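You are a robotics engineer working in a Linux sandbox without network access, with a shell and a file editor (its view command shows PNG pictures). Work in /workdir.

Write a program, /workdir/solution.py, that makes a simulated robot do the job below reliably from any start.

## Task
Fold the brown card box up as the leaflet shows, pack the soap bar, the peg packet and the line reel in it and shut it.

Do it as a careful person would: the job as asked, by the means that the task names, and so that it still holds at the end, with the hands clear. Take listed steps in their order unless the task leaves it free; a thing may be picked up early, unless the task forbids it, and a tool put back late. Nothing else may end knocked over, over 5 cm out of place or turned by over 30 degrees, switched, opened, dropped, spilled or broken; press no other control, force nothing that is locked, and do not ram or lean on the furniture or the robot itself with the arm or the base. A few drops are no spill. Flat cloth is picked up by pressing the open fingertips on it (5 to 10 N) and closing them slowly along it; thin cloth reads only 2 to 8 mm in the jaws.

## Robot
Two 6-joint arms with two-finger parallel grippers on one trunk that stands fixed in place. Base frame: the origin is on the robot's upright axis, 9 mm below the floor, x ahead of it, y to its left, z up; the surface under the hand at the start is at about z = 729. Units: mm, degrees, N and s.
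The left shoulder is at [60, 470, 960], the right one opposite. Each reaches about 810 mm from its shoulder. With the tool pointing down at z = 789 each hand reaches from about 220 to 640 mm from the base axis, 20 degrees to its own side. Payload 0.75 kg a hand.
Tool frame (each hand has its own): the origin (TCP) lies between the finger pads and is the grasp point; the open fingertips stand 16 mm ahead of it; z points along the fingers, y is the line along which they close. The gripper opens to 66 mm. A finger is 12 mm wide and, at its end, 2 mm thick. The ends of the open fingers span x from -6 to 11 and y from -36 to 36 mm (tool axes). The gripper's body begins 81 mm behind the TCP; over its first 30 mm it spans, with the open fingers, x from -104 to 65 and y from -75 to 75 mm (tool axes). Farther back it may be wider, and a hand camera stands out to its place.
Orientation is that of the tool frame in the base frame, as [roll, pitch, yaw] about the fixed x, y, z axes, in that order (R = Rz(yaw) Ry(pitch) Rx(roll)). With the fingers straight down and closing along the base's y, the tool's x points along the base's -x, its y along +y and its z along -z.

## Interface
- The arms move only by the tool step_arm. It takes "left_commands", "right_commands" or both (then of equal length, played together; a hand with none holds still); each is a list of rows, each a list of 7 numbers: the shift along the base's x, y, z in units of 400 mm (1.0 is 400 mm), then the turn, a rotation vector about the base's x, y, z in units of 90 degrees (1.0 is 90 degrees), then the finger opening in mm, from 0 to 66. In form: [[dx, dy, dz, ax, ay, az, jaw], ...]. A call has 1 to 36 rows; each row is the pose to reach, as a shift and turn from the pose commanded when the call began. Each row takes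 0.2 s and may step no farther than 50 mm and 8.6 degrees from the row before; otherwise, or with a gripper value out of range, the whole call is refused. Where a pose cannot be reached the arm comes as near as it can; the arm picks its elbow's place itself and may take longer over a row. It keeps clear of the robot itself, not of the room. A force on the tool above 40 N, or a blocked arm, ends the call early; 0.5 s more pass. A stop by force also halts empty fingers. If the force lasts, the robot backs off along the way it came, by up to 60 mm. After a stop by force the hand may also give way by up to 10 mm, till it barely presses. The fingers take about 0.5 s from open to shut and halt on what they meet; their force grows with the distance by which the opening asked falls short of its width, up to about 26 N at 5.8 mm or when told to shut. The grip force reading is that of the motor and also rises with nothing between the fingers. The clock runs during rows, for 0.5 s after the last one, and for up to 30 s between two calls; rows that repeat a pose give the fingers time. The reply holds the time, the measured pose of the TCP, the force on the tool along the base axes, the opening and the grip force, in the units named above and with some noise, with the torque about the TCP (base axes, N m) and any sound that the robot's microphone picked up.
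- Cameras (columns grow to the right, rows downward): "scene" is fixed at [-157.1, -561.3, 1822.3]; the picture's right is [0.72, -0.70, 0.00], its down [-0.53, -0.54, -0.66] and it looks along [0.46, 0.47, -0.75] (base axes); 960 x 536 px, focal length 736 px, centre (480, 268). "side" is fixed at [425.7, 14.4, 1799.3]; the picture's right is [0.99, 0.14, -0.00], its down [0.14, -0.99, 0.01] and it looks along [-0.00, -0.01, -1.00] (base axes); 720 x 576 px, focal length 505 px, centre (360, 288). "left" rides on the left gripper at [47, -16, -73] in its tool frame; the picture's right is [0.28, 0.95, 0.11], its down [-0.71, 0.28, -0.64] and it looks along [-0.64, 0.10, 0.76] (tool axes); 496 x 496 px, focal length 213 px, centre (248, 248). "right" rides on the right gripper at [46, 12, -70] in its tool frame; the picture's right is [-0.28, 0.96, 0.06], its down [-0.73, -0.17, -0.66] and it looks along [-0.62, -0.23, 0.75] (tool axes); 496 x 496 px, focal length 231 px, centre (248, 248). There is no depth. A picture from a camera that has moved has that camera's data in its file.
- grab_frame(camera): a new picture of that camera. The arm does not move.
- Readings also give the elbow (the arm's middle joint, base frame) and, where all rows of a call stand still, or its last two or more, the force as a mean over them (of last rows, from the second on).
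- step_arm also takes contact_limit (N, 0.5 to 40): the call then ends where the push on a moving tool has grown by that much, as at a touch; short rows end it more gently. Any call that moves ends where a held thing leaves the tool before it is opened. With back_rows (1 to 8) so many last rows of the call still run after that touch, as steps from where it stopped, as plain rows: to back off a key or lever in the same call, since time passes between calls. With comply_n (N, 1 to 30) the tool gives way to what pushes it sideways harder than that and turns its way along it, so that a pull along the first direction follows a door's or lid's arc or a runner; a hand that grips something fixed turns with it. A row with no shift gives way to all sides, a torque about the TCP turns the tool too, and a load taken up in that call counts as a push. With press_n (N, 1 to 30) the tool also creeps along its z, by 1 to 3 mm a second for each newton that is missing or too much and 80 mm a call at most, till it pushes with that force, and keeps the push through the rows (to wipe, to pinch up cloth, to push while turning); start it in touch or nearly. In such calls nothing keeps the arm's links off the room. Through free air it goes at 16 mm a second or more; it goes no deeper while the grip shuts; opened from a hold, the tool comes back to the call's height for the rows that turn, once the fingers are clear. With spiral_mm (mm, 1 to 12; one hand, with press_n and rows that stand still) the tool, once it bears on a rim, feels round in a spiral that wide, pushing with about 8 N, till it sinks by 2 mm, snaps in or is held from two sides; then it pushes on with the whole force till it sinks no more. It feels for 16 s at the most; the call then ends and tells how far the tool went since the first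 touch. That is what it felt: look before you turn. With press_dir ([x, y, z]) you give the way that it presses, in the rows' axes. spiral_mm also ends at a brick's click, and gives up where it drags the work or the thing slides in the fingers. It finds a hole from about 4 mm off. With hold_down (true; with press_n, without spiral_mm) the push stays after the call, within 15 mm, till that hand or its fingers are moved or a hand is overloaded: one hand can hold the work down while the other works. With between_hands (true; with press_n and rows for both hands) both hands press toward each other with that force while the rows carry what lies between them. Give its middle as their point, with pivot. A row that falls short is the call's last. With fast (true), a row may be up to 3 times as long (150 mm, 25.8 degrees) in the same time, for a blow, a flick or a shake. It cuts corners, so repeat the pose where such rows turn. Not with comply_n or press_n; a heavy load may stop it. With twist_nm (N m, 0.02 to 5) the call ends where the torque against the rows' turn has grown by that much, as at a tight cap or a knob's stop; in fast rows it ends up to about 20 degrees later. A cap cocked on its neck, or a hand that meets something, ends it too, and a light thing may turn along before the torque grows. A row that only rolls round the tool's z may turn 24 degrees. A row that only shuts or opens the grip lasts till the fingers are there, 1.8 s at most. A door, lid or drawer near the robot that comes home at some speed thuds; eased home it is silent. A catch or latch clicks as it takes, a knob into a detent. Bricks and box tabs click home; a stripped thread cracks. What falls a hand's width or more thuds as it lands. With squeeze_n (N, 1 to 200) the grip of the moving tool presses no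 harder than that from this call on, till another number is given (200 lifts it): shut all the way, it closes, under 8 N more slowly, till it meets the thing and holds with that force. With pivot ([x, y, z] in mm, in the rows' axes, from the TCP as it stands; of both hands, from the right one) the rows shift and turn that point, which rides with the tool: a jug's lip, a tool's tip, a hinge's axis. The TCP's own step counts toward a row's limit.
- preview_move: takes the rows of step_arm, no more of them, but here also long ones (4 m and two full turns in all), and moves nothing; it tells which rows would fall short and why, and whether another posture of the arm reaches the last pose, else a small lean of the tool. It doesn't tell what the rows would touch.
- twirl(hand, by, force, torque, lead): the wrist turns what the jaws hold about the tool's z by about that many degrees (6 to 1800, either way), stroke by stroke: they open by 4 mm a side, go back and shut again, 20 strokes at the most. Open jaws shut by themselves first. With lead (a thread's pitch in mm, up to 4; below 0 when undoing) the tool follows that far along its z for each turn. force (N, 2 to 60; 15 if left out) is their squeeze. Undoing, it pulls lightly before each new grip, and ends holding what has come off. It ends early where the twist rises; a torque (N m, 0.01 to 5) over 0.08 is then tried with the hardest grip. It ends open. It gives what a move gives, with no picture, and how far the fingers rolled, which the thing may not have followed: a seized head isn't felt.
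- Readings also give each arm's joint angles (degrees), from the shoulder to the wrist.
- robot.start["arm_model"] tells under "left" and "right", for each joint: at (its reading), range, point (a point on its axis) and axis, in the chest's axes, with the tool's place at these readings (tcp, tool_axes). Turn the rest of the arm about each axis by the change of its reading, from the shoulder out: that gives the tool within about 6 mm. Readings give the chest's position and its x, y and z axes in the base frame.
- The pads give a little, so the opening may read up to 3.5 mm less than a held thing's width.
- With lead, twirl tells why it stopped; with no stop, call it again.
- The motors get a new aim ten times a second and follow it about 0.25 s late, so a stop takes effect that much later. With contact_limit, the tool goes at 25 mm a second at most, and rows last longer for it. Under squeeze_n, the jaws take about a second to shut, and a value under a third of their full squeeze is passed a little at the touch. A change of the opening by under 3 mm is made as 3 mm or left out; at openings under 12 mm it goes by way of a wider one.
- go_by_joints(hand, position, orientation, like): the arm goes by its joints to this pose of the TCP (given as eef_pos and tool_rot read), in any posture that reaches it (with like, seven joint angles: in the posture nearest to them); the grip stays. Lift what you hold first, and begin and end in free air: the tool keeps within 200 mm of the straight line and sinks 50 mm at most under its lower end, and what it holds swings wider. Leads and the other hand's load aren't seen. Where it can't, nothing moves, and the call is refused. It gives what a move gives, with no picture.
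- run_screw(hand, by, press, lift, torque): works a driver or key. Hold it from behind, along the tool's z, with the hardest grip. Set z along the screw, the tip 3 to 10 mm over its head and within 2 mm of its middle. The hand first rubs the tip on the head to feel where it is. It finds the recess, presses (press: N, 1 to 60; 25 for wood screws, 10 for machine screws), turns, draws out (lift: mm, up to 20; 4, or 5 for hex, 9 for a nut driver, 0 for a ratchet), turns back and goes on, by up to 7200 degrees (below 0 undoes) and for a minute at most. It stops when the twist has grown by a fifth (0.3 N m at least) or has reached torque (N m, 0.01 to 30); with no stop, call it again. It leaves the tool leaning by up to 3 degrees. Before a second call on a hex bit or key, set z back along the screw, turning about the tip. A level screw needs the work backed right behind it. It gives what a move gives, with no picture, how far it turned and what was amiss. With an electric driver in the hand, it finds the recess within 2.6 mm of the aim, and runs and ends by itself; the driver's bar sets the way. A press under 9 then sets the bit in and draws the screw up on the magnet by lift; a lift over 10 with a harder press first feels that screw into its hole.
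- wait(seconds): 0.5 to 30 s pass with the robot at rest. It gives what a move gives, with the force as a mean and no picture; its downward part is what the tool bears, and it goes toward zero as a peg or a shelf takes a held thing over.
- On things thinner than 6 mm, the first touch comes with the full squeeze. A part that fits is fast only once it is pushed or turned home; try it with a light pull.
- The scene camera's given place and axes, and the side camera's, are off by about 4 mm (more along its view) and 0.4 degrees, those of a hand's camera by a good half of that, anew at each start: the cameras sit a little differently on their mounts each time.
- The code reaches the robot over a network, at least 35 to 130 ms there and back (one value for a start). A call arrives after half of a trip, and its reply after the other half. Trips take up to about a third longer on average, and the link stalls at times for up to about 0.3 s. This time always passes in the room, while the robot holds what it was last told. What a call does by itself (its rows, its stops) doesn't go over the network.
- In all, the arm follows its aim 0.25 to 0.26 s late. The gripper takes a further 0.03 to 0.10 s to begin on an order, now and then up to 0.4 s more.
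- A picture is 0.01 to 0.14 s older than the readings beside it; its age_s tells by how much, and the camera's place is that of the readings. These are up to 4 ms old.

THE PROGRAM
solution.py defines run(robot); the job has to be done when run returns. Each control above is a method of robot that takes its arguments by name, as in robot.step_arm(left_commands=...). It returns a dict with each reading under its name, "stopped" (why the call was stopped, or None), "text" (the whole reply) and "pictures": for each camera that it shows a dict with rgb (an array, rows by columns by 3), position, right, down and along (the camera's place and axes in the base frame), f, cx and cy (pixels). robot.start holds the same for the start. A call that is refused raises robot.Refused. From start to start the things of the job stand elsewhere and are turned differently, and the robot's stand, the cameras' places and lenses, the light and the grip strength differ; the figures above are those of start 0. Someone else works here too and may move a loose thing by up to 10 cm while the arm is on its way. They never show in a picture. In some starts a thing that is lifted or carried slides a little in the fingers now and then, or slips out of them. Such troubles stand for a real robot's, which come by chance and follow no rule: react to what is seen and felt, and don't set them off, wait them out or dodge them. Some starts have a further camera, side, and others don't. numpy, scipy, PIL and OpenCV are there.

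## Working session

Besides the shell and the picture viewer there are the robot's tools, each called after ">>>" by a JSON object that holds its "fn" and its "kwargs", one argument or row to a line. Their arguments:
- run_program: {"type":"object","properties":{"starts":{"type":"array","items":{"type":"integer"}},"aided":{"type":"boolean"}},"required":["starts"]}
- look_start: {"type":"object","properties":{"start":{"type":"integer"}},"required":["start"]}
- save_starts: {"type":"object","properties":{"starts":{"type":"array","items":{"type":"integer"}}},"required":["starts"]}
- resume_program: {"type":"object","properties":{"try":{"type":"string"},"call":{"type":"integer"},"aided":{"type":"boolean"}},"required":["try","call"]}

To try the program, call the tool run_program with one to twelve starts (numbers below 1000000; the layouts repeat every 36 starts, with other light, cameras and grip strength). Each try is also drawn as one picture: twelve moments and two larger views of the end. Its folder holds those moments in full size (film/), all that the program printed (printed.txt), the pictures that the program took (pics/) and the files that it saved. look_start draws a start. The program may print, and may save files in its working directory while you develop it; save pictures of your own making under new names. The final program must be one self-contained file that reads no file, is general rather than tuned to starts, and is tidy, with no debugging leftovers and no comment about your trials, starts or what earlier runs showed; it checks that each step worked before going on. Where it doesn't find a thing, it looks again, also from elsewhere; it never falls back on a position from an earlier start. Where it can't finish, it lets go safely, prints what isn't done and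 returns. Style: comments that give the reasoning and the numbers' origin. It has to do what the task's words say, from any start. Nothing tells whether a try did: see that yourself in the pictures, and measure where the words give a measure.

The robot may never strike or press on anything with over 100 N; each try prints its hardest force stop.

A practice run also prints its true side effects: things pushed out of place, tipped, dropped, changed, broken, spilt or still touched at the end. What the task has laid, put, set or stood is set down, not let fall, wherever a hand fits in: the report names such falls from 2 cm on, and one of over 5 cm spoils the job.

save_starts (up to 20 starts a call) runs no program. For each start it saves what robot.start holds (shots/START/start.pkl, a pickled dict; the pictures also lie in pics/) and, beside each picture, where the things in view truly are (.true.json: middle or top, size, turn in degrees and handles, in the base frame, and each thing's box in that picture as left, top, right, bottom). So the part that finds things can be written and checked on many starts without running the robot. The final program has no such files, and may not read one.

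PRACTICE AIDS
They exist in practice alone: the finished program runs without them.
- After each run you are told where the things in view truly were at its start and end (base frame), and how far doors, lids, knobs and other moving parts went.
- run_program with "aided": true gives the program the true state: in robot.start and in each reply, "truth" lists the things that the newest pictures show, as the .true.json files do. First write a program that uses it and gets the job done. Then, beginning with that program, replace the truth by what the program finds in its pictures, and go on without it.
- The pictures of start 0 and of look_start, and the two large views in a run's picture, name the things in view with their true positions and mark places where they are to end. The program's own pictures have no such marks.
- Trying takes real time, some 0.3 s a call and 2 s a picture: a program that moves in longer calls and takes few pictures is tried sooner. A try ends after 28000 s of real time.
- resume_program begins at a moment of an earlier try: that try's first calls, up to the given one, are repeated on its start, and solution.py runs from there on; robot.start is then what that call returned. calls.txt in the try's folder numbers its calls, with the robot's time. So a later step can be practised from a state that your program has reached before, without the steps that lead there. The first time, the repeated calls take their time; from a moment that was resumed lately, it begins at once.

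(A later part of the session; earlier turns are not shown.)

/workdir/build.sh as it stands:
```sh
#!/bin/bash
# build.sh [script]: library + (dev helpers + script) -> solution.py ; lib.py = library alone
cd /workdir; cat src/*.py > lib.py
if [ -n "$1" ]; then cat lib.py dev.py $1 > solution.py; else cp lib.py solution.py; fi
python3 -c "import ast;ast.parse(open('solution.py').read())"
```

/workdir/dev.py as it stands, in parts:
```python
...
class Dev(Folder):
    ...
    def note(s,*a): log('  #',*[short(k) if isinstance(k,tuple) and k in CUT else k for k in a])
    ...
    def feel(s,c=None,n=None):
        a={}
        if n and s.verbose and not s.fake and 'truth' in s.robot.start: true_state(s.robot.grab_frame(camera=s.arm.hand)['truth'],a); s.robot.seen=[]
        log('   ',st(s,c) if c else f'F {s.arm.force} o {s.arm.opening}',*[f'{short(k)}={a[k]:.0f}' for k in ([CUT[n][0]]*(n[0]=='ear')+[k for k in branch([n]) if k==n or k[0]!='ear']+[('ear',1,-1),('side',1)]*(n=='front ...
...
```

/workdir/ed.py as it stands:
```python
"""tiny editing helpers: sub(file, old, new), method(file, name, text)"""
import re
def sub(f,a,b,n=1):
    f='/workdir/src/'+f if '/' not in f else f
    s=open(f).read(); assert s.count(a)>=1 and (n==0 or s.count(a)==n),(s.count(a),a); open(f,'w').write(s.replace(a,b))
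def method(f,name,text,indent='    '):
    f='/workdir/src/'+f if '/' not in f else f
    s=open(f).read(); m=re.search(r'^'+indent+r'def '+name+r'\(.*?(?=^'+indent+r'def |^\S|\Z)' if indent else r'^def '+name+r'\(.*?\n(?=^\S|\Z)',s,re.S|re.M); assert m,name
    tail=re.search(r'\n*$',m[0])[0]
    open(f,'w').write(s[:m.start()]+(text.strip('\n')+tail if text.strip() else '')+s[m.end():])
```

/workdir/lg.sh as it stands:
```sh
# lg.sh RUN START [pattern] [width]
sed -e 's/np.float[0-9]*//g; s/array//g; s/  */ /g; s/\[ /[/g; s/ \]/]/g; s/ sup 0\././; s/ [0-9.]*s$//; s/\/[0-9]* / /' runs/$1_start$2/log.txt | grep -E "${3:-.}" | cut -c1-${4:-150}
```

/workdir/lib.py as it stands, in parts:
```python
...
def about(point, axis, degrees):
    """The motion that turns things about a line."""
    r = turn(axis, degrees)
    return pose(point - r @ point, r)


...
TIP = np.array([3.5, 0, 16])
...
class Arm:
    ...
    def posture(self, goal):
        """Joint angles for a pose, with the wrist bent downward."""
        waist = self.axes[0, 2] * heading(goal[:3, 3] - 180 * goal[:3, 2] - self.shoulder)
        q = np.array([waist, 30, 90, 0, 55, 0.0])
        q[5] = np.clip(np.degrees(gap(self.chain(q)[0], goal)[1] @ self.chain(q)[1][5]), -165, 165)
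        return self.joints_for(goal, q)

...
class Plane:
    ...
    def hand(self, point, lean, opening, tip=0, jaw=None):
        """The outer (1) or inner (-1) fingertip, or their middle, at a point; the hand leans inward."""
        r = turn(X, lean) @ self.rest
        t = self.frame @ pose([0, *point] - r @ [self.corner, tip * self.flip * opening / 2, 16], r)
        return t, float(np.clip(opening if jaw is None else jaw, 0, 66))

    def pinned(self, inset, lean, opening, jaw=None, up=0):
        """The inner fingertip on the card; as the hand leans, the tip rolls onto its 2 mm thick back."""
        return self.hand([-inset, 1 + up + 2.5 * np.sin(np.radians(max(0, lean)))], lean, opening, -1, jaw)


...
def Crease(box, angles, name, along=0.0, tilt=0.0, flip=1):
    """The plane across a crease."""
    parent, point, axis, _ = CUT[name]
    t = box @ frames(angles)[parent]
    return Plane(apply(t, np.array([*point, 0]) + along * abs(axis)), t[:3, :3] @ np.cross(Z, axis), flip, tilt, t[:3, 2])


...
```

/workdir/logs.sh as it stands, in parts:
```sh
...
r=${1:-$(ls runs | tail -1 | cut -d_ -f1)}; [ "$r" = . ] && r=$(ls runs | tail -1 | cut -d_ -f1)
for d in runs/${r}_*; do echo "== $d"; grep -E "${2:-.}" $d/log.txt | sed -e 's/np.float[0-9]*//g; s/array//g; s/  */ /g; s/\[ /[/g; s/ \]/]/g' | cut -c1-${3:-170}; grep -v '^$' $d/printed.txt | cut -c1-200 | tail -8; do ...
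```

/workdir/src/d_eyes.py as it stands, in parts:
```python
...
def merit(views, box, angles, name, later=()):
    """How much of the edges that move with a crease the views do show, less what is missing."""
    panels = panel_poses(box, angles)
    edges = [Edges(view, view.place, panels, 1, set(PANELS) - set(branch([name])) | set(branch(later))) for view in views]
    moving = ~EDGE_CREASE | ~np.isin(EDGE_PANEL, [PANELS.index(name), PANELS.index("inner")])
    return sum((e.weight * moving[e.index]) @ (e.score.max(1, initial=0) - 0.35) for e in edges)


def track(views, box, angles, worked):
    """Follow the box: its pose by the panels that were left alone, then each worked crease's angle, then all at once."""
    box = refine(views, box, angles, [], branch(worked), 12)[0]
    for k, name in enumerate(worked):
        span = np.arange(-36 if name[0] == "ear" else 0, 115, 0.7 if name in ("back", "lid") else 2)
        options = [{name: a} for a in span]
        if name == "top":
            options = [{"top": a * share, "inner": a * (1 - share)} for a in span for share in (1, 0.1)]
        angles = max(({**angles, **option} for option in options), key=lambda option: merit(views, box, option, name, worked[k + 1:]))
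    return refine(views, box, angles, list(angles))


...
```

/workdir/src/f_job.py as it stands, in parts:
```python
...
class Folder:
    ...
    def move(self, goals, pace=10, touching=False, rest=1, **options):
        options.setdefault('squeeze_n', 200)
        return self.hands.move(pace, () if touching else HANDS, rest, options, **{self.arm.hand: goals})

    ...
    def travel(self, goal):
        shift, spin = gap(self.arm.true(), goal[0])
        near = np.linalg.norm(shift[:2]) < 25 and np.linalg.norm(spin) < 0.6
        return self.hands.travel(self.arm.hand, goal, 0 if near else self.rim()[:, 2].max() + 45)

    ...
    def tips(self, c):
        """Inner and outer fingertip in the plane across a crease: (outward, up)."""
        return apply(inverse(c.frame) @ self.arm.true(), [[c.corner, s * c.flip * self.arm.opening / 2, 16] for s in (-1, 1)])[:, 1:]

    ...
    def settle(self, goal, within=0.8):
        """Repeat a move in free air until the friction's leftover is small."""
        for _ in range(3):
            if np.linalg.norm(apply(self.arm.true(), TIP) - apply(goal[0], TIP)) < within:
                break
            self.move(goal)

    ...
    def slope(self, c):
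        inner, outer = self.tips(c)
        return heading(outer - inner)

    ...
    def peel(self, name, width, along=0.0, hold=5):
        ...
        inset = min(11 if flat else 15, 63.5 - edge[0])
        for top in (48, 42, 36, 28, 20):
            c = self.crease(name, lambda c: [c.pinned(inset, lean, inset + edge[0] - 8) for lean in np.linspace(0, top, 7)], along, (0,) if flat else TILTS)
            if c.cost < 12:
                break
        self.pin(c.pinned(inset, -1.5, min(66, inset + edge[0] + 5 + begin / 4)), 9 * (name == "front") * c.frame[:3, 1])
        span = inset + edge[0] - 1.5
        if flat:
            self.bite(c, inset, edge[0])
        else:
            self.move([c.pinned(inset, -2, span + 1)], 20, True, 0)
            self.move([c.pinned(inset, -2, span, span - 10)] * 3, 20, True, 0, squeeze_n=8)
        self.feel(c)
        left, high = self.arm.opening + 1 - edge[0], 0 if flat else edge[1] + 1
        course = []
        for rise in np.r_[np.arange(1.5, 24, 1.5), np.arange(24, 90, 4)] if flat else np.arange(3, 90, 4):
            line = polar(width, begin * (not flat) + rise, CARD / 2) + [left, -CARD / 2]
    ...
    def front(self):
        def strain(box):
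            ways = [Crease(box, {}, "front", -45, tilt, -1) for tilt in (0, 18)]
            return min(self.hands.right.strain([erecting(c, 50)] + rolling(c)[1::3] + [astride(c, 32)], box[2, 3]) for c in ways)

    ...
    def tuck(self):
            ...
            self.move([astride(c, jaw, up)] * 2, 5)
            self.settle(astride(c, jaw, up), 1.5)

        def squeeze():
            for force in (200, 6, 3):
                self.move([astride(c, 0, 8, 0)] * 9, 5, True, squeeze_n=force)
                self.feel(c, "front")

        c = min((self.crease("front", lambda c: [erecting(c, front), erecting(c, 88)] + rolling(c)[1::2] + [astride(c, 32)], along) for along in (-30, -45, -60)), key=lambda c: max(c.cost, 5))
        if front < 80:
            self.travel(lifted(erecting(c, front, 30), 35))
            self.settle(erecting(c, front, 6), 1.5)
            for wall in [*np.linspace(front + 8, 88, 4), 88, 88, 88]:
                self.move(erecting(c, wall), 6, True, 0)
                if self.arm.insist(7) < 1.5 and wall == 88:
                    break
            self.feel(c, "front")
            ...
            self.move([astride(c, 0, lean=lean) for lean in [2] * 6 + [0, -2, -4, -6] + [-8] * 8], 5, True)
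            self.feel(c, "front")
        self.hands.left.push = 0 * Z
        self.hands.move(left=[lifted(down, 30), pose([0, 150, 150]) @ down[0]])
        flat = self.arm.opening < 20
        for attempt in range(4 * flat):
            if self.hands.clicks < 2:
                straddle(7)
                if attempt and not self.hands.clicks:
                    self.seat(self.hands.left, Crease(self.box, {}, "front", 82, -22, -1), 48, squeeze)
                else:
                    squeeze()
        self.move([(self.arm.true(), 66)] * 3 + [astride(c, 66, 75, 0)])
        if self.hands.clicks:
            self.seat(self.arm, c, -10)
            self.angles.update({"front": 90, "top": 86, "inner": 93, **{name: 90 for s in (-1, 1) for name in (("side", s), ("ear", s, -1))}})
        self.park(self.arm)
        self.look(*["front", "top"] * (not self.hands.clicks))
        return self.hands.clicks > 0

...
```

```bash
cd /workdir; cat > /tmp/e.py <<'EOF'
import sys; sys.path.insert(0,'/workdir')
from ed import *
F='f_job.py'
method(F,'bite','''
    def bite(self, c, inset, width, jaw):
        """Take the edge of a flat flap, with the outer fingertip right on the table."""
        card, span = self.tips(c)[0, 1], inset + width - 1.5
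        self.move([c.pinned(inset, -1.5, span)] * 2 + [c.pinned(inset, -5, span, up=2)], 20, True, 0)
        level = np.degrees((self.tips(c)[1, 1] - card) / span)
        lean = level + 0.5
        self.move([c.pinned(inset, lean, span)] * 2, 20, True, 0)
        self.move([c.pinned(inset, lean, span, jaw)] * 2, 20, True, 0, squeeze_n=8)
        held = self.arm.opening
        for _ in range(8):
            if self.arm.opening < max(held - 1.5, jaw + 0.4):
                break
            lean -= np.clip(self.slope(c) - level, 0.25, 0.6)
            self.move([c.pinned(inset, lean, span, jaw)], 20, True, 0, squeeze_n=8)
        self.note("bite", *np.round([level, lean, self.slope(c), held, self.arm.opening], 1))
''')
sub(F,'self.bite(c, inset, edge[0])','self.bite(c, inset, edge[0], edge[0] + (2.5 if name == "top" else 0.5))')
sub(F,'for along in (-30, -45, -60))','for along in (0, -20, -40))')
sub(F,'Crease(box, {}, "front", -45, tilt, -1)','Crease(box, {}, "front", -38, tilt, -1)')
sub('d_eyes.py','''        options = [{name: a} for a in span]
        if name == "top":
            options = [{"top": a * share, "inner": a * (1 - share)} for a in span for share in (1, 0.1)]
        angles = max(({**angles, **option} for option in options), key=lambda option: merit(views, box, option, name, worked[k + 1:]))
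''','''        angles = max(({**angles, name: a} for a in span), key=lambda option: merit(views, box, option, name, worked[k + 1:]))
''')
EOF
python3 /tmp/e.py; cat x/t1.py; sh lg.sh 118 1 . 170 | tail -30; sh lg.sh 117 1 . 170 | tail -30
```

```text
def main(robot):
    J=dev(robot); J.tuck()
resumed 1001.9_274.2_187.0_862.6_319.7_-471.8_959.1 [1001.9 274.3 187.1 862.7 319.8 -471.8 959.1]
562 t1013 front [315.2 133.8] 33.8 inner=72 top=11 front=46 | err 1.1 inner-3 top+3.73
 # crease front 16.2 (10, -1)
 # crease front 5.8 (10, -1)
 # crease front 3.1 (10, -1)
 in -46.6,81.5 out 3.9,39.2 (84.4) P [-3. 2.4 0.5] F [10.8 6.2 -5.7] o 65.9 g 0.0 front=85 top=11 inner=72 e+-=89 s+=88 clicks 0
 MOVE 1039.4 row 2 (right hand): the held thing left the tool; the commanded [] 2 [267. 243. 724.] [307. 38. 740.]
 in -26.7,6.4 out 0.7,7.0 (83.9) P [-2.1 1.7 -2.1] F [-1.5 -10. 5.2] o 27.4 g 3.3 front=90 top=28 inner=128 e+-=90 s+=88 clicks 0
 in -27.8,3.8 out 1.9,-0.4 (-10.8) P [0. 0. 0.] F [3.2 20.3 -7.2] o 30.0 g 29.7 front=90 top=17 inner=134 e+-=90 s+=88 clicks 0
 in -24.6,3.8 out 3.6,-0.3 (-5.3) P [0. 0. 0.] F [1.9 16.3 -9.] o 28.5 g 31.5 front=90 top=16 inner=136 e+-=90 s+=89 clicks 0
 in -20.3,5.1 out 2.7,1.8 (33.6) P [0. 0. 0.] F [6.2 15.7 -0.9] o 23.3 g 30.1 front=90 top=28 inner=133 e+-=90 s+=90 clicks 0
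 in -25.5,3.5 out 3.4,-0.4 (-7.0) P [0. 0. 0.] F [6.3 19.2 -8.5] o 29.2 g 28.3 front=90 top=11 inner=140 e+-=90 s+=90 clicks 0
 in -31.5,4.5 out 3.3,-0.4 (-7.2) P [0. 0. 0.] F [7.5 24.7 -10.2] o 35.1 g 33.0 front=88 top=11 inner=131 e+-=90 s+=90 clicks 0
 in -21.8,3.7 out 6.4,-0.1 (-0.8) P [0. 0. 0.] F [5.3 18.7 -7.3] o 28.5 g 30.8 front=90 top=13 inner=139 e+-=90 s+=90 clicks 0
618 t1105 front [312.3 135.1] 30.6 inner=84 top=13 front=52 | err 0.4 inner-25 top-6 front+14.62 1.5s BAD
resumed 1001.9_274.2_187.0_862.6_319.7_-471.8_959.1 [1001.9 274.3 187.1 862.7 319.8 -471.8 959.1]
562 t1014 front [315.6 133.3] 33.6 inner=72 top=11 front=46 | err 1.3 inner-3 top+3.73
 # crease front 16.3 (10, -1)
 # crease front 5.8 (10, -1)
 # crease front 3.0 (10, -1)
 in -47.1,81.7 out 3.3,39.2 (85.1) P [-2.2 4.7 -0.4] F [4.6 1.3 -1.] o 65.9 g 0.1 front=87 top=11 inner=72 e+-=89 s+=88 clicks 0
 MOVE 1037.2 row 2 (right hand): the held thing left the tool; the commanded [] 2 [267. 241. 724.] [304. 42. 746.]
 in -28.4,7.8 out 1.2,8.2 (81.6) P [-2.8 4.1 -1.2] F [-4.6 -19.2 6.8] o 29.6 g 7.2 front=90 top=22 inner=130 e+-=90 s+=88 clicks 0
 in -27.5,4.0 out 2.2,-0.2 (-4.8) P [0. 0. 0.] F [3.3 18.1 -0.8] o 30.0 g 31.7 front=90 top=16 inner=134 e+-=90 s+=89 clicks 0
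 in -19.7,5.3 out 3.0,2.0 (34.0) P [0. 0. 0.] F [3.5 14.4 -6.6] o 22.9 g 30.1 front=90 top=28 inner=132 e+-=90 s+=90 clicks 0
 in -24.5,3.7 out 4.4,-0.4 (-5.2) P [0. 0. 0.] F [3.5 13.8 -8.7] o 29.2 g 32.7 front=90 top=13 inner=138 e+-=90 s+=90 clicks 0
 in -29.9,4.4 out 4.8,-0.5 (-5.6) P [0. 0. 0.] F [6.9 22.6 -8.9] o 35.1 g 32.9 front=88 top=11 inner=131 e+-=90 s+=90 clicks 0
 in -10.7,2.0 out 4.4,-0.1 (-1.5) P [0. 0. 0.] F [6.7 7.3 -5.4] o 15.2 g 25.5 front=91 top=45 inner=126 e+-=90 s+=90 clicks 0
 in -5.3,4.0 out 3.9,2.9 (36.6) P [0. 0. 0.] F [8.3 -0.3 -0.9] o 9.2 g 32.4 front=90 top=58 inner=122 e+-=90 s+=90 clicks 0
 in -10.2,4.9 out -1.0,4.9 (101.3) P [0. 0. 0.] F [6.6 14.3 -0.2] o 9.2 g 4.6 front=90 top=59 inner=120 e+-=90 s+=91 clicks 0
 in -10.4,8.9 out -1.9,8.9 (102.0) P [0. 0. 0.] F [6.4 14.4 -5.8] o 8.5 g 23.6 front=90 top=59 inner=121 e+-=90 s+=91 clicks 0
 in -2.3,56.1 out -2.3,56.1 (92.3) P [0. 0. -10.] F [-6.4 2.8 17.9] o 0.0 g 22.4 front=90 top=59 inner=120 e+-=90 s+=91 clicks 0
 in -9.2,7.0 out -0.0,7.0 (90.1) P [0. 0. 0.] F [6.3 13.3 0.2] o 9.2 g 4.6 front=90 top=59 inner=120 e+-=90 s+=91 clicks 0
 in -2.3,55.8 out -2.3,55.8 (92.4) P [0. 0. -10.] F [-1.6 0.4 15.7] o 0.0 g 22.3 front=90 top=60 inner=120 e+-=90 s+=91 clicks 0
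 in -10.0,7.6 out -1.9,7.6 (104.1) P [0. 0. 0.] F [6.3 14.1 -5.8] o 8.1 g 23.2 front=90 top=59 inner=121 e+-=90 s+=91 clicks 0
 in -2.2,55.7 out -2.2,55.7 (92.2) P [0. 0. -10.] F [-3.8 1.6 17.4] o 0.0 g 22.6 front=90 top=59 inner=120 e+-=90 s+=91 clicks 0
675 t1200 front [309.5 134.4] 33.2 inner=82 top=32 front=52 | err 0.5 inner+18 top-21.72 1.5s BAD
```

```bash
cd /workdir; ./build.sh x/t1.py; awk '/^55[0-9] /{f=1} f{print; n++} n>16{exit}' runs/116_start1/log.txt | sed -e 's/np.float[0-9]*//g; s/  */ /g' | cut -c1-170
```

```text
551 t1002/1199 pose [315.2 133.8] 33.8 inner=72 front=46 e+-=86 | err 0.8 inner-3 top+3 front-6 sup 0.73 0.2s
560 t1014/1217 front [315.3 133.4] 33.7 inner=72 top=11 front=46 | err 1.2 inner-3 top+3 sup 0.74 0.6s
 # crease front 38.2 (18, -1)
 # crease front 11.5 (10, -1)
 # crease front 5.8 (10, -1)
 in -47.3,81.3 out 3.3,39.1 (85.2) P [-1.6 4.9 -0.5] F [5.1 1. 2.3] o 65.9 g 0.1 front=87 top=11 inner=72 e+-=89 s+=88 clicks 0
 MOVE 1038.1 row 2 (right hand): the held thing left the tool; the commanded [] 2 [266. 241. 724.] [323. 50. 741.]
 in -26.0,8.2 out 1.4,8.7 (80.8) P [-3.3 1.9 -1.8] F [ -5.2 -17.1 7.2] o 27.4 g 4.2 front=90 top=27 inner=128 e+-=90 s+=88 clicks 0
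 in -10.5,2.1 out 1.6,0.4 (14.1) P [0. 0. 0.] F [ 6.7 11.4 -2.3] o 12.2 g 30.2 front=90 top=53 inner=122 e+-=90 s+=89 clicks 0
 in -7.2,3.8 out 1.9,2.6 (54.0) P [0. 0. 0.] F [7.4 6.4 0.5] o 9.2 g 33.6 front=90 top=58 inner=121 e+-=90 s+=89 clicks 0
 in -11.0,6.5 out -1.8,6.5 (105.3) P [0. 0. 0.] F [ 4. 8.6 -0.3] o 9.2 g 4.3 front=90 top=59 inner=120 e+-=90 s+=89 clicks 0
 in -11.4,7.5 out -2.2,7.5 (106.7) P [0. 0. 0.] F [ 7.5 14.3 -5.8] o 9.2 g 4.3 front=90 top=59 inner=120 e+-=90 s+=89 clicks 0
 in -10.5,7.1 out -2.4,7.1 (108.8) P [0. 0. 0.] F [ 7.3 15. -2.7] o 8.1 g 24.6 front=90 top=59 inner=120 e+-=90 s+=89 clicks 0
 in -9.9,6.3 out -1.8,6.3 (105.6) P [0. 0. 0.] F [ 6. 12.6 -2.4] o 8.1 g 21.8 front=90 top=59 inner=120 e+-=90 s+=89 clicks 0
628 t1120/1398 front [312.1 136.3] 33.9 inner=79 top=32 front=52 | err 0.9 inner-11 top-28 front+15 sup 0.58 1.0s BAD
 # (('side', 1), 0, 0, 1) 0.0
636 t1134/1412 pose [313.1 133.7] 34.2 | err 0.2 sup 0.79 0.1s
```

>>> {"fn": "resume_program", "kwargs": {
  "try": "116_start1",
  "call": 552,
  "aided": true
}}

```text
start 1: the program ran to its end; ended at 1151 s after 104 calls; force stops 0; side effects: none; picture: runs/119_start1/film.png
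truly, at the start (base frame, mm): brown card box middle [383.0, 274.0, 712.0], turned 31.0 degrees; soap bar middle [397.0, -5.0, 725.0], turned 52.0 degrees; brown card box inside top [383.0, 276.0, 713.0], turned 31.0 degrees; peg packet middle [440.0, -62.0, 726.0], turned 53.0 degrees; line reel middle [451.0, -174.0, 726.0], turned -112.0 degrees; brown card box right side middle [489.0, 337.0, 712.0], turned to -0.0 degrees (shut 90.0, open 0.0); brown card box right back ear middle [430.0, 435.0, 712.0], turned to 0.0 degrees (shut 90.0, open 0.0); small white tray middle [430.0, -88.0, 717.0], turned -158.0 degrees; brown card box left front ear middle [337.0, 113.0, 712.0], turned to -0.0 degrees (shut 90.0, open 0.0); brown card box back wall middle [325.0, 373.0, 712.0], turned to -0.0 degrees (shut 90.0, open 0.0); brown card box right front ear middle [547.0, 238.0, 712.0], turned to -0.0 degrees (shut 90.0, open 0.0); card box leaflet middle [718.0, 343.0, 843.0], turned -82.0 degrees; brown card box front wall middle [442.0, 176.0, 712.0], turned to -0.0 degrees (shut 90.0, open 0.0); brown card box right lid wing middle [363.0, 527.0, 712.0], turned to 0.0 degrees (shut 90.0, open 0.0); brown card box wall top middle [457.0, 151.0, 712.0], turned to -0.0 degrees (shut 90.0, open 0.0); brown card box lid middle [269.0, 467.0, 712.0], turned to -0.0 degrees (shut 90.0, open 0.0)
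truly, at the end (base frame, mm): brown card box middle [309.0, 136.0, 712.0], turned 33.0 degrees; soap bar middle [402.0, -14.0, 725.0], turned 53.0 degrees; brown card box inside top [308.0, 138.0, 714.0], turned 33.0 degrees; peg packet middle [445.0, -70.0, 726.0], turned 54.0 degrees; line reel middle [457.0, -180.0, 726.0], turned -111.0 degrees; brown card box inner wall middle [362.0, 56.0, 766.0], turned to 79.2 degrees (shut 90.0, open 0.0); brown card box wall top middle [375.0, 36.0, 756.0], turned to 33.1 degrees (shut 90.0, open 0.0); brown card box front wall middle [366.0, 49.0, 732.0], turned to 52.2 degrees (shut 90.0, open 0.0); brown card box left front ear middle [300.0, 26.0, 738.0], turned to 86.2 degrees (shut 90.0, open 0.0); brown card box right front ear middle [413.0, 101.0, 738.0], turned to 86.5 degrees (shut 90.0, open 0.0); brown card box left side middle [228.0, 83.0, 738.0], turned to 88.4 degrees (shut 90.0, open 0.0); brown card box right side middle [390.0, 190.0, 738.0], turned to 88.9 degrees (shut 90.0, open 0.0); small white tray middle [440.0, -101.0, 717.0], turned -157.0 degrees; brown card box left back ear middle [203.0, 172.0, 738.0], turned to 84.6 degrees (shut 90.0, open 0.0); brown card box right back ear middle [317.0, 248.0, 738.0], turned to 83.8 degrees (shut 90.0, open 0.0); brown card box back wall middle [246.0, 232.0, 712.0], turned to -0.0 degrees (shut 90.0, open 0.0)
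truly, parts that move: brown card box right side turns from 90 (shut) to 0 (open) degrees: -0 at the start, -0 to 89.3 on the way, 88.9 at the end; brown card box right back ear turns from 90 (shut) to 0 (open) degrees: 0 at the start, 0 to 84 on the way, 83.8 at the end; brown card box left front ear turns from 90 (shut) to 0 (open) degrees: -0 at the start, -0 to 90 on the way, 86.2 at the end; brown card box back wall turns from 90 (shut) to 0 (open) degrees: -0 at the start, -1.9 to 1.2 on the way, -0 at the end; brown card box right front ear turns from 90 (shut) to 0 (open) degrees: -0 at the start, -0 to 90 on the way, 86.5 at the end; brown card box front wall turns from 90 (shut) to 0 (open) degrees: -0 at the start, -0 to 90.5 on the way, 52.2 at the end; brown card box right lid wing turns from 90 (shut) to 0 (open) degrees: 0 at the start, 0 to 0.2 on the way, 0.2 at the end; brown card box wall top turns from 90 (shut) to 0 (open) degrees: -0 at the start, -0 to 60.6 on the way, 33.1 at the end
```

```bash
cd /workdir; sh lg.sh 119 1 . 170 | tail -30
```

```text
resumed 1001.9_274.2_187.0_862.6_319.7_-471.8_959.1 [1001.9 274.3 187.1 862.7 319.8 -471.8 959.1]
562 t1013 front [315.6 133.3] 33.6 inner=72 top=11 front=46 | err 1.4 inner-3 top+3.72
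 # crease front 41.3 (18, -1)
 # crease front 23.9 (10, -1)
 # crease front 8.9 (10, -1)
 in -46.9,81.4 out 3.6,39.0 (84.8) P [-1.6 4.6 -0.1] F [-5.4 -11.8 4.5] o 65.9 g 0.1 front=87 top=11 inner=72 e+-=89 s+=88 clicks 0
 MOVE 1037.0 row 2 (right hand): the held thing left the tool; the commanded [] 2 [268. 242. 724.] [321. 54. 747.]
 MOVE 1041.4 row 1 (right hand): the held thing left the tool; the commanded [] 1 [268. 242. 724.] [323. 52. 743.]
 in -27.7,7.7 out 1.5,8.4 (79.8) P [-2.5 3.4 -1.2] F [-5.4 -15.4 5.8] o 29.2 g 4.0 front=90 top=25 inner=128 e+-=90 s+=88 clicks 0
 in -7.7,4.1 out 1.4,2.9 (64.5) P [0. 0. 0.] F [7.8 13.3 -2.4] o 9.2 g 33.3 front=90 top=58 inner=121 e+-=90 s+=89 clicks 0
 in -10.2,9.0 out -2.1,9.0 (103.3) P [0. 0. 0.] F [7.6 15.9 -6.] o 8.1 g 27.5 front=90 top=58 inner=121 e+-=90 s+=89 clicks 0
 in -10.4,8.9 out -1.5,8.9 (99.4) P [0. 0. 0.] F [1.5 3.6 -5.4] o 8.9 g 8.2 front=90 top=59 inner=120 e+-=90 s+=89 clicks 0
 in -10.1,9.9 out -0.9,9.9 (95.4) P [0. 0. 0.] F [7.2 14.2 -5.6] o 9.2 g 4.4 front=90 top=59 inner=120 e+-=90 s+=89 clicks 0
 in -1.9,56.9 out -1.9,56.9 (91.9) P [0. 0. -7.] F [-2.7 3.9 16.] o 0.0 g 22.4 front=90 top=52 inner=119 e+-=90 s+=89 clicks 0
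 in -12.2,7.1 out -4.1,7.1 (119.9) P [0. 0. 0.] F [5.7 14.3 -5.3] o 8.1 g 33.5 front=90 top=59 inner=121 e+-=90 s+=89 clicks 0
 in -12.1,7.1 out -3.2,7.1 (114.6) P [0. 0. 0.] F [6.4 15.3 -6.1] o 8.9 g 8.5 front=90 top=60 inner=119 e+-=90 s+=89 clicks 0
 in -12.1,7.1 out -3.2,7.1 (114.6) P [0. 0. 0.] F [3.8 8.8 -6.5] o 8.9 g 4.4 front=90 top=60 inner=119 e+-=90 s+=89 clicks 0
 in -3.2,56.6 out -3.2,56.6 (93.2) P [0. 0. -7.] F [-6.2 2.6 17.1] o 0.0 g 22.7 front=90 top=55 inner=116 e+-=90 s+=89 clicks 0
 in -12.2,7.8 out -4.1,7.8 (117.8) P [0. 0. 0.] F [7. 15.8 -6.] o 8.1 g 30.4 front=90 top=59 inner=120 e+-=90 s+=89 clicks 0
 in -12.5,7.8 out -3.6,7.8 (114.8) P [0. 0. 0.] F [7. 14.9 -6.1] o 8.9 g 8.4 front=90 top=60 inner=119 e+-=90 s+=89 clicks 0
 in -12.4,7.8 out -3.5,7.8 (114.0) P [0. 0. 0.] F [6.9 14.9 -6.] o 8.9 g 4.6 front=90 top=61 inner=119 e+-=90 s+=89 clicks 0
 in -2.0,56.7 out -2.0,56.7 (92.0) P [0. 0. -7.] F [-2.7 2.5 15.9] o 0.0 g 22.6 front=90 top=53 inner=118 e+-=90 s+=89 clicks 0
 in -9.8,7.6 out -1.7,7.6 (103.0) P [0. 0. 0.] F [8.2 16.2 -5.5] o 8.1 g 29.4 front=90 top=59 inner=120 e+-=90 s+=89 clicks 0
 in -10.2,7.5 out -1.3,7.5 (100.0) P [0. 0. 0.] F [8.4 16.1 -5.4] o 8.9 g 8.1 front=90 top=60 inner=119 e+-=90 s+=89 clicks 0
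 in -10.1,7.5 out -1.2,7.5 (99.5) P [0. 0. 0.] F [8.3 16.2 -5.6] o 8.9 g 4.2 front=90 top=60 inner=119 e+-=90 s+=89 clicks 0
653 t1151 front [316.2 136.7] 33.4 inner=79 top=33 front=52 | err 0.6 inner-6 top+4.71
```

```bash
cd /workdir; cat > /tmp/e.py <<'EOF'
import sys; sys.path.insert(0,'/workdir')
from ed import *
F='f_job.py'
method(F,'seat','''
    def seat(self, arm, c, lean, forces):
        """Press on the front wall's top with shut fingers, which drives the tabs down."""
        away, working, self.arm = c.hand([-4 - 2 * lean, 90], lean, 0), self.arm, arm
        self.travel(away)
        self.settle(c.hand([-5, 64], lean, 0))
        self.move(c.hand([-5, 54], lean, 0), 3, True, 0)
        for force in forces:
            arm.push = -force * Z
            self.move([c.hand([-5, 52.5], lean, 0)] * 5, 3, True)
            self.feel(c, "front")
            if self.hands.clicks:
                break
        self.arm, arm.push = working, 0 * Z
        self.hands.move(15, **{arm.hand: [c.hand([-5, 66], lean, 0), away]})
''')
sub(F,'''                if attempt and not self.hands.clicks:
                    self.seat(self.hands.left, Crease(self.box, {}, "front", 82, -22, -1), 48, squeeze)
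                else:
                    squeeze()
''','''                squeeze()
                if attempt and not self.hands.clicks:
                    self.seat(self.hands.left, Crease(self.box, {}, "front", 82, -22, -1), 48, (8, 13, 18, 22, 25))
''')
EOF
python3 /tmp/e.py; ./build.sh x/t1.py
```

```text
(no output)
```

>>> {"fn": "resume_program", "kwargs": {
  "try": "116_start1",
  "call": 552,
  "aided": true
}}

```text
start 1: the program ran to its end; ended at 1178 s after 133 calls; force stops 0; side effects: none; picture: runs/120_start1/film.png
truly, at the start (base frame, mm): brown card box middle [383.0, 274.0, 712.0], turned 31.0 degrees; soap bar middle [397.0, -5.0, 725.0], turned 52.0 degrees; brown card box inside top [383.0, 276.0, 713.0], turned 31.0 degrees; peg packet middle [440.0, -62.0, 726.0], turned 53.0 degrees; line reel middle [451.0, -174.0, 726.0], turned -112.0 degrees; brown card box right side middle [489.0, 337.0, 712.0], turned to -0.0 degrees (shut 90.0, open 0.0); brown card box right back ear middle [430.0, 435.0, 712.0], turned to 0.0 degrees (shut 90.0, open 0.0); small white tray middle [430.0, -88.0, 717.0], turned -158.0 degrees; brown card box left front ear middle [337.0, 113.0, 712.0], turned to -0.0 degrees (shut 90.0, open 0.0); brown card box back wall middle [325.0, 373.0, 712.0], turned to -0.0 degrees (shut 90.0, open 0.0); brown card box right front ear middle [547.0, 238.0, 712.0], turned to -0.0 degrees (shut 90.0, open 0.0); card box leaflet middle [718.0, 343.0, 843.0], turned -82.0 degrees; brown card box front wall middle [442.0, 176.0, 712.0], turned to -0.0 degrees (shut 90.0, open 0.0); brown card box right lid wing middle [363.0, 527.0, 712.0], turned to 0.0 degrees (shut 90.0, open 0.0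); brown card box wall top middle [457.0, 151.0, 712.0], turned to -0.0 degrees (shut 90.0, open 0.0); brown card box lid middle [269.0, 467.0, 712.0], turned to -0.0 degrees (shut 90.0, open 0.0)
truly, at the end (base frame, mm): brown card box middle [308.0, 137.0, 712.0], turned 34.0 degrees; soap bar middle [402.0, -13.0, 725.0], turned 53.0 degrees; brown card box inside top [307.0, 138.0, 714.0], turned 34.0 degrees; peg packet middle [445.0, -69.0, 726.0], turned 53.0 degrees; line reel middle [457.0, -180.0, 726.0], turned -111.0 degrees; brown card box inner wall middle [361.0, 57.0, 764.0], turned to 79.2 degrees (shut 90.0, open 0.0); brown card box wall top middle [375.0, 37.0, 756.0], turned to 37.2 degrees (shut 90.0, open 0.0); brown card box front wall middle [366.0, 50.0, 732.0], turned to 52.1 degrees (shut 90.0, open 0.0); brown card box left front ear middle [300.0, 26.0, 738.0], turned to 86.2 degrees (shut 90.0, open 0.0); brown card box right front ear middle [413.0, 102.0, 738.0], turned to 86.5 degrees (shut 90.0, open 0.0); brown card box left side middle [227.0, 83.0, 738.0], turned to 88.5 degrees (shut 90.0, open 0.0); brown card box right side middle [388.0, 191.0, 738.0], turned to 88.9 degrees (shut 90.0, open 0.0); small white tray middle [440.0, -100.0, 717.0], turned -157.0 degrees; brown card box left back ear middle [201.0, 172.0, 738.0], turned to 84.6 degrees (shut 90.0, open 0.0); brown card box right back ear middle [315.0, 249.0, 738.0], turned to 83.8 degrees (shut 90.0, open 0.0); brown card box back wall middle [244.0, 232.0, 712.0], turned to 0.0 degrees (shut 90.0, open 0.0)
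truly, parts that move: brown card box right side turns from 90 (shut) to 0 (open) degrees: -0 at the start, -0 to 89.3 on the way, 88.9 at the end; brown card box right back ear turns from 90 (shut) to 0 (open) degrees: 0 at the start, 0 to 84 on the way, 83.8 at the end; brown card box left front ear turns from 90 (shut) to 0 (open) degrees: -0 at the start, -0 to 90 on the way, 86.2 at the end; brown card box back wall turns from 90 (shut) to 0 (open) degrees: -0 at the start, -1.1 to 1.2 on the way, 0 at the end; brown card box right front ear turns from 90 (shut) to 0 (open) degrees: -0 at the start, -0 to 90 on the way, 86.5 at the end; brown card box front wall turns from 90 (shut) to 0 (open) degrees: -0 at the start, -0 to 90.5 on the way, 52.1 at the end; brown card box right lid wing turns from 90 (shut) to 0 (open) degrees: 0 at the start, 0 to 0.2 on the way, 0.2 at the end; brown card box wall top turns from 90 (shut) to 0 (open) degrees: -0 at the start, -0 to 70.5 on the way, 37.2 at the end
```

```bash
cd /workdir; sh lg.sh 120 1 . 170 | tail -32
```

```text
 MOVE 1038.1 row 2 (right hand): the held thing left the tool; the commanded [] 2 [265. 242. 724.] [320. 55. 747.]
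 MOVE 1042.8 row 2 (right hand): the held thing left the tool; the commanded [] 2 [265. 242. 724.] [322. 53. 743.]
 in -27.6,6.5 out 1.6,7.1 (77.3) P [-3.3 3. -0.3] F [-5.8 -18.2 5.2] o 29.2 g 3.3 front=90 top=24 inner=128 e+-=90 s+=88 clicks 0
 in -8.3,3.5 out 0.8,2.3 (70.7) P [0. 0. 0.] F [7.1 13.8 -2.3] o 9.2 g 33.0 front=90 top=58 inner=121 e+-=90 s+=89 clicks 0
 in -8.2,5.6 out -0.1,5.6 (91.5) P [0. 0. 0.] F [6.5 13.4 -6.] o 8.1 g 32.8 front=90 top=58 inner=121 e+-=90 s+=89 clicks 0
 in -8.3,5.9 out 0.6,5.9 (84.4) P [0. 0. 0.] F [7.5 15.2 -5.7] o 8.9 g 8.6 front=90 top=59 inner=120 e+-=90 s+=89 clicks 0
 in -8.5,5.9 out 0.7,5.9 (83.4) P [0. 0. 0.] F [5.3 9.9 -6.] o 9.2 g 4.5 front=90 top=59 inner=120 e+-=90 s+=89 clicks 0
 in -9.3,6.6 out -1.2,6.6 (100.3) P [0. 0. 0.] F [7.3 15.6 -5.9] o 8.1 g 29.7 front=90 top=58 inner=121 e+-=90 s+=89 clicks 0
 in -9.7,6.6 out -0.8,6.6 (96.9) P [0. 0. 0.] F [1.9 4.1 -5.1] o 8.9 g 8.9 front=90 top=59 inner=120 e+-=90 s+=89 clicks 0
 in -9.8,6.6 out -0.6,6.6 (95.6) P [0. 0. 0.] F [1.1 2.6 -5.3] o 9.2 g 4.4 front=90 top=59 inner=120 e+-=90 s+=89 clicks 0
 in -2.8,56.0 out -2.8,56.0 (92.9) P [0. 0. -8.] F [-5.3 4.4 17.] o 0.0 g 22.3 front=90 top=61 inner=119 e+-=90 s+=89 clicks 0
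 in -3.0,55.5 out -3.0,55.5 (93.1) P [0. 0. -13.] F [-5.6 2.8 21.1] o 0.0 g 22.2 front=90 top=61 inner=119 e+-=90 s+=89 clicks 0
 in -2.9,55.1 out -2.9,55.1 (93.1) P [0. 0. -18.] F [-1.3 0.4 25.6] o 0.0 g 22.5 front=90 top=63 inner=117 e+-=90 s+=89 clicks 0
 in -2.1,54.3 out -2.1,54.3 (92.2) P [0. 0. -22.] F [-3.7 0.5 29.8] o 0.0 g 22.3 front=90 top=68 inner=111 e+-=90 s+=89 clicks 0
 in -2.1,54.3 out -2.1,54.3 (92.2) P [0. 0. -25.] F [-4.9 0.2 30.4] o 0.0 g 22.9 front=90 top=69 inner=111 e+-=90 s+=89 clicks 0
 in -11.5,7.6 out -3.4,7.6 (114.1) P [0. 0. 0.] F [6. 13.3 -5.6] o 8.1 g 32.3 front=90 top=60 inner=120 e+-=90 s+=89 clicks 0
 in -12.0,7.6 out -3.1,7.6 (112.1) P [0. 0. 0.] F [4.1 8.9 -5.4] o 8.9 g 8.4 front=90 top=60 inner=120 e+-=90 s+=89 clicks 0
 in -11.9,7.6 out -3.0,7.6 (111.5) P [0. 0. 0.] F [3.7 8.2 -5.5] o 8.9 g 4.9 front=90 top=60 inner=119 e+-=90 s+=89 clicks 0
 in -4.4,55.7 out -4.4,55.7 (94.5) P [0. 0. -8.] F [-6.5 5.2 16.8] o 0.0 g 22.2 front=90 top=61 inner=118 e+-=90 s+=89 clicks 0
 in -4.4,55.3 out -4.4,55.3 (94.6) P [0. 0. -13.] F [-6.5 4.3 20.4] o 0.0 g 22.5 front=90 top=62 inner=118 e+-=90 s+=89 clicks 0
 in -3.7,55.0 out -3.7,55.0 (93.8) P [0. 0. -18.] F [-6. 3.4 25.] o 0.0 g 22.9 front=90 top=65 inner=115 e+-=90 s+=89 clicks 0
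 in -3.3,54.7 out -3.3,54.7 (93.5) P [0. 0. -22.] F [-7.8 3.1 27.7] o 0.0 g 22.5 front=90 top=67 inner=112 e+-=90 s+=89 clicks 0
 in -2.9,54.0 out -2.9,54.0 (93.1) P [0. 0. -25.] F [-7.5 2.8 30.8] o 0.0 g 21.9 front=90 top=70 inner=110 e+-=90 s+=89 clicks 0
 in -11.5,7.9 out -3.4,7.9 (113.1) P [0. 0. 0.] F [6.8 15.5 -0.1] o 8.1 g 32.9 front=90 top=60 inner=119 e+-=90 s+=89 clicks 0
 in -11.9,7.9 out -3.0,7.9 (110.7) P [0. 0. 0.] F [6.8 15.4 -0.2] o 8.9 g 6.9 front=90 top=60 inner=119 e+-=90 s+=89 clicks 0
 in -10.9,7.8 out -2.0,7.8 (104.6) P [0. 0. 0.] F [3.9 8.2 -0.1] o 8.9 g 3.5 front=90 top=60 inner=119 e+-=90 s+=89 clicks 0
 in -3.2,55.3 out -3.2,55.3 (93.3) P [0. 0. -8.] F [-4.5 3.7 16.8] o 0.0 g 22.2 front=90 top=62 inner=118 e+-=90 s+=89 clicks 0
 in -3.1,55.1 out -3.1,55.1 (93.3) P [0. 0. -13.] F [-5.9 4. 20.8] o 0.0 g 22.5 front=90 top=64 inner=116 e+-=90 s+=89 clicks 0
 in -2.7,54.4 out -2.7,54.4 (92.9) P [0. 0. -18.] F [-2. 1.2 24.4] o 0.0 g 22.7 front=90 top=69 inner=111 e+-=90 s+=89 clicks 0
 in -2.7,54.3 out -2.7,54.3 (92.9) P [0. 0. -22.] F [-5.1 2.1 27.5] o 0.0 g 22.5 front=90 top=69 inner=111 e+-=90 s+=89 clicks 0
 in -2.7,54.1 out -2.7,54.1 (92.9) P [0. 0. -25.] F [-6.1 1.8 30.5] o 0.0 g 22.6 front=90 top=70 inner=110 e+-=90 s+=89 clicks 0
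682 t1178 front [315.1 137.2] 33.9 inner=79 top=37 front=52 | err 1.2 inner-7 top+3.70
```

```bash
cd /workdir; for s in 21 30 35 17 4 6; do echo == $s; sh lg.sh 116 $s 'clicks' 170 | sed -e 's/P \[.*\] o/o/' | tail -n +2; done
```

```text
== 21
 in -10.9,3.0 out 21.0,36.4 (60.0) o 46.2 g 1.4 front=64 top=78 inner=5 e+-=85 s+=84 clicks 0
 in -46.8,80.9 out 3.9,38.8 (84.3) o 65.9 g 0.1 front=85 top=77 inner=5 e+-=91 s+=86 clicks 0
 in -26.2,7.5 out 0.7,7.8 (84.5) o 26.9 g 11.8 front=90 top=98 inner=59 e+-=90 s+=90 clicks 0
 in -7.7,2.7 out 2.0,1.4 (35.2) o 9.8 g 26.8 front=90 top=75 inner=105 e+-=90 s+=90 clicks 0
 in -4.0,52.9 out -4.0,52.9 (94.4) o 0.0 g 22.9 front=90 top=83 inner=97 e+-=90 s+=90 clicks 2
== 30
 in -10.9,2.7 out 21.4,35.8 (59.1) o 46.2 g 5.0 front=81 top=78 inner=5 e+-=95 s+=83 clicks 0
 in -48.3,83.1 out 2.3,40.5 (86.8) o 66.1 g 0.0 front=91 top=72 inner=4 e+-=97 s+=86 clicks 0
 in -25.1,8.8 out 1.5,9.4 (80.8) o 26.6 g 12.9 front=90 top=98 inner=59 e+-=90 s+=90 clicks 0
 in -7.2,3.5 out 2.2,2.4 (46.9) o 9.5 g 29.7 front=90 top=71 inner=109 e+-=90 s+=90 clicks 0
 in 4.4,35.7 out 4.4,35.7 (82.9) o 0.0 g 25.3 front=90 top=81 inner=98 e+-=90 s+=90 clicks 2
== 35
 in -8.0,2.0 out 26.6,37.6 (54.7) o 49.6 g 3.2 front=71 top=77 inner=10 e+-=87 s+=86 clicks 0
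 in -48.9,81.6 out 1.5,39.0 (87.8) o 66.0 g 0.0 front=84 top=74 inner=10 e+-=89 s+=87 clicks 0
 in -26.7,8.7 out 0.5,9.2 (87.1) o 27.2 g 3.9 front=90 top=99 inner=58 e+-=90 s+=90 clicks 0
 in -9.9,3.2 out -0.0,1.9 (90.1) o 10.0 g 27.9 front=90 top=72 inner=108 e+-=90 s+=90 clicks 0
 in -1.6,51.8 out -1.6,51.8 (91.7) o 0.0 g 26.2 front=90 top=81 inner=98 e+-=90 s+=90 clicks 2
== 17
 in -8.4,2.3 out 21.2,33.3 (57.5) o 42.9 g 0.0 front=84 top=72 inner=4 e+-=89 s+=85 clicks 0
 in -47.6,82.2 out 2.9,39.6 (85.9) o 66.0 g 0.1 front=87 top=74 inner=4 e+-=93 s+=86 clicks 0
 in -27.0,8.0 out 0.7,8.5 (85.0) o 27.8 g 3.6 front=90 top=99 inner=58 e+-=90 s+=91 clicks 0
 in -9.0,3.4 out 0.8,2.1 (68.9) o 9.9 g 22.6 front=90 top=72 inner=108 e+-=90 s+=91 clicks 0
 in -1.2,52.8 out -1.2,52.8 (91.4) o 0.0 g 18.5 front=90 top=82 inner=98 e+-=90 s+=91 clicks 2
== 4
 in -11.6,3.7 out 18.3,36.2 (63.2) o 44.1 g 1.7 front=71 top=78 inner=1 e+-=86 s+=84 clicks 0
 in -47.7,81.6 out 3.1,39.5 (85.6) o 65.9 g 0.1 front=90 top=79 inner=0 e+-=90 s+=89 clicks 0
 in -24.3,9.7 out 2.7,10.2 (75.0) o 27.0 g 7.6 front=90 top=98 inner=58 e+-=90 s+=90 clicks 0
 in -7.3,4.4 out 2.3,3.3 (54.2) o 9.7 g 26.7 front=90 top=73 inner=108 e+-=90 s+=90 clicks 0
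 in -3.7,54.2 out -3.7,54.2 (93.9) o 0.0 g 25.5 front=90 top=85 inner=94 e+-=90 s+=90 clicks 2
== 6
 in -10.5,2.3 out 22.4,33.7 (56.4) o 45.5 g 3.9 front=81 top=80 inner=1 e+-=97 s+=82 clicks 0
 in -47.2,82.0 out 3.4,39.5 (85.1) o 66.1 g 0.1 front=86 top=76 inner=0 e+-=90 s+=87 clicks 0
 in -27.4,7.6 out 0.2,8.1 (88.7) o 27.6 g 2.6 front=90 top=99 inner=58 e+-=90 s+=90 clicks 0
 in -9.8,2.3 out -0.1,1.1 (96.5) o 9.8 g 33.1 front=90 top=72 inner=108 e+-=90 s+=90 clicks 0
 in -0.6,49.8 out -0.6,49.8 (90.7) o 0.0 g 23.8 front=90 top=82 inner=97 e+-=90 s+=90 clicks 2
```

```bash
cd /workdir; cat > /tmp/e.py <<'EOF'
import sys; sys.path.insert(0,'/workdir')
from ed import *
F='f_job.py'
method(F,'seat','''
    def seat(self, arm, c, lean, force, meanwhile=None):
        """Press on the front wall's top with shut fingers, which drives the tabs down."""
        def at(up, out=0):
            t = c.hand([out - (5 if lean else 7), up], lean, 0)[0]
            return t if lean else t @ about(TIP, Z, roll), 0

        working, self.arm = self.arm, arm
        roll = min((90, -90), key=lambda a: abs(arm.posture(c.hand([0, 55], 0, 0)[0] @ about(TIP, Z, a))[0][5]))
        self.travel(at(90, -2 * lean))
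        self.settle(at(64))
        self.move(at(54), 3, True, 0)
        arm.push = -force * Z
        self.move([at(52.5)] * 8, 3, True)
        self.feel(c, "front")
        self.arm = working
        if meanwhile:
            meanwhile()
        arm.push = 0 * Z
        self.hands.move(15, **{arm.hand: [at(66), at(90, -2 * lean)]})
''')
sub(F,'''                squeeze()
                if attempt and not self.hands.clicks:
                    self.seat(self.hands.left, Crease(self.box, {}, "front", 82, -22, -1), 48, (8, 13, 18, 22, 25))
''','''                if attempt and not self.hands.clicks:
                    self.seat(self.hands.left, Crease(self.box, {}, "front", 82, -22, -1), 48, 21, squeeze)
                else:
                    squeeze()
''')
sub(F,'self.seat(self.arm, c, -10)','self.seat(self.arm, c, 0, 9)')
EOF
python3 /tmp/e.py; ./build.sh x/t1.py
```

```text
(no output)
```

>>> {"fn": "resume_program", "kwargs": {
  "try": "116_start1",
  "call": 552,
  "aided": true
}}

```text
start 1: the program ran to its end; ended at 1162 s after 113 calls; force stops 0; side effects: none; picture: runs/121_start1/film.png
truly, at the start (base frame, mm): brown card box middle [383.0, 274.0, 712.0], turned 31.0 degrees; soap bar middle [397.0, -5.0, 725.0], turned 52.0 degrees; brown card box inside top [383.0, 276.0, 713.0], turned 31.0 degrees; peg packet middle [440.0, -62.0, 726.0], turned 53.0 degrees; line reel middle [451.0, -174.0, 726.0], turned -112.0 degrees; brown card box right side middle [489.0, 337.0, 712.0], turned to -0.0 degrees (shut 90.0, open 0.0); brown card box right back ear middle [430.0, 435.0, 712.0], turned to 0.0 degrees (shut 90.0, open 0.0); small white tray middle [430.0, -88.0, 717.0], turned -158.0 degrees; brown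 card box left front ear middle [337.0, 113.0, 712.0], turned to -0.0 degrees (shut 90.0, open 0.0); brown card box back wall middle [325.0, 373.0, 712.0], turned to -0.0 degrees (shut 90.0, open 0.0); brown card box right front ear middle [547.0, 238.0, 712.0], turned to -0.0 degrees (shut 90.0, open 0.0); card box leaflet middle [718.0, 343.0, 843.0], turned -82.0 degrees; brown card box front wall middle [442.0, 176.0, 712.0], turned to -0.0 degrees (shut 90.0, open 0.0); brown card box right lid wing middle [363.0, 527.0, 712.0], turned to 0.0 degrees (shut 90.0, open 0.0); brown card box wall top middle [457.0, 151.0, 712.0], turned to -0.0 degrees (shut 90.0, open 0.0); brown card box lid middle [269.0, 467.0, 712.0], turned to -0.0 degrees (shut 90.0, open 0.0)
truly, at the end (base frame, mm): brown card box middle [307.0, 137.0, 712.0], turned 34.0 degrees; soap bar middle [403.0, -14.0, 725.0], turned 54.0 degrees; brown card box inside top [306.0, 139.0, 714.0], turned 34.0 degrees; peg packet middle [446.0, -70.0, 726.0], turned 54.0 degrees; line reel middle [458.0, -180.0, 726.0], turned -111.0 degrees; brown card box inner wall middle [360.0, 58.0, 763.0], turned to 78.8 degrees (shut 90.0, open 0.0); brown card box wall top middle [374.0, 37.0, 756.0], turned to 39.0 degrees (shut 90.0, open 0.0); brown card box front wall middle [365.0, 50.0, 732.0], turned to 52.2 degrees (shut 90.0, open 0.0); brown card box left front ear middle [299.0, 26.0, 738.0], turned to 86.2 degrees (shut 90.0, open 0.0); brown card box right front ear middle [412.0, 102.0, 738.0], turned to 86.2 degrees (shut 90.0, open 0.0); brown card box left side middle [226.0, 83.0, 738.0], turned to 88.5 degrees (shut 90.0, open 0.0); brown card box right side middle [387.0, 191.0, 738.0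], turned to 88.5 degrees (shut 90.0, open 0.0); small white tray middle [441.0, -100.0, 717.0], turned -157.0 degrees; brown card box left back ear middle [200.0, 172.0, 738.0], turned to 84.6 degrees (shut 90.0, open 0.0); brown card box right back ear middle [314.0, 249.0, 738.0], turned to 83.9 degrees (shut 90.0, open 0.0); brown card box back wall middle [243.0, 232.0, 712.0], turned to 0.0 degrees (shut 90.0, open 0.0)
truly, parts that move: brown card box right side turns from 90 (shut) to 0 (open) degrees: -0 at the start, -0 to 89.3 on the way, 88.5 at the end; brown card box right back ear turns from 90 (shut) to 0 (open) degrees: 0 at the start, 0 to 84 on the way, 83.9 at the end; brown card box left front ear turns from 90 (shut) to 0 (open) degrees: -0 at the start, -0 to 90 on the way, 86.2 at the end; brown card box back wall turns from 90 (shut) to 0 (open) degrees: -0 at the start, -0 to 1.2 on the way, 0 at the end; brown card box right front ear turns from 90 (shut) to 0 (open) degrees: -0 at the start, -0 to 90 on the way, 86.2 at the end; brown card box front wall turns from 90 (shut) to 0 (open) degrees: -0 at the start, -0 to 90.5 on the way, 52.2 at the end; brown card box right lid wing turns from 90 (shut) to 0 (open) degrees: 0 at the start, 0 to 0.3 on the way, 0.3 at the end; brown card box wall top turns from 90 (shut) to 0 (open) degrees: -0 at the start, -0 to 73.6 on the way, 39 at the end
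```

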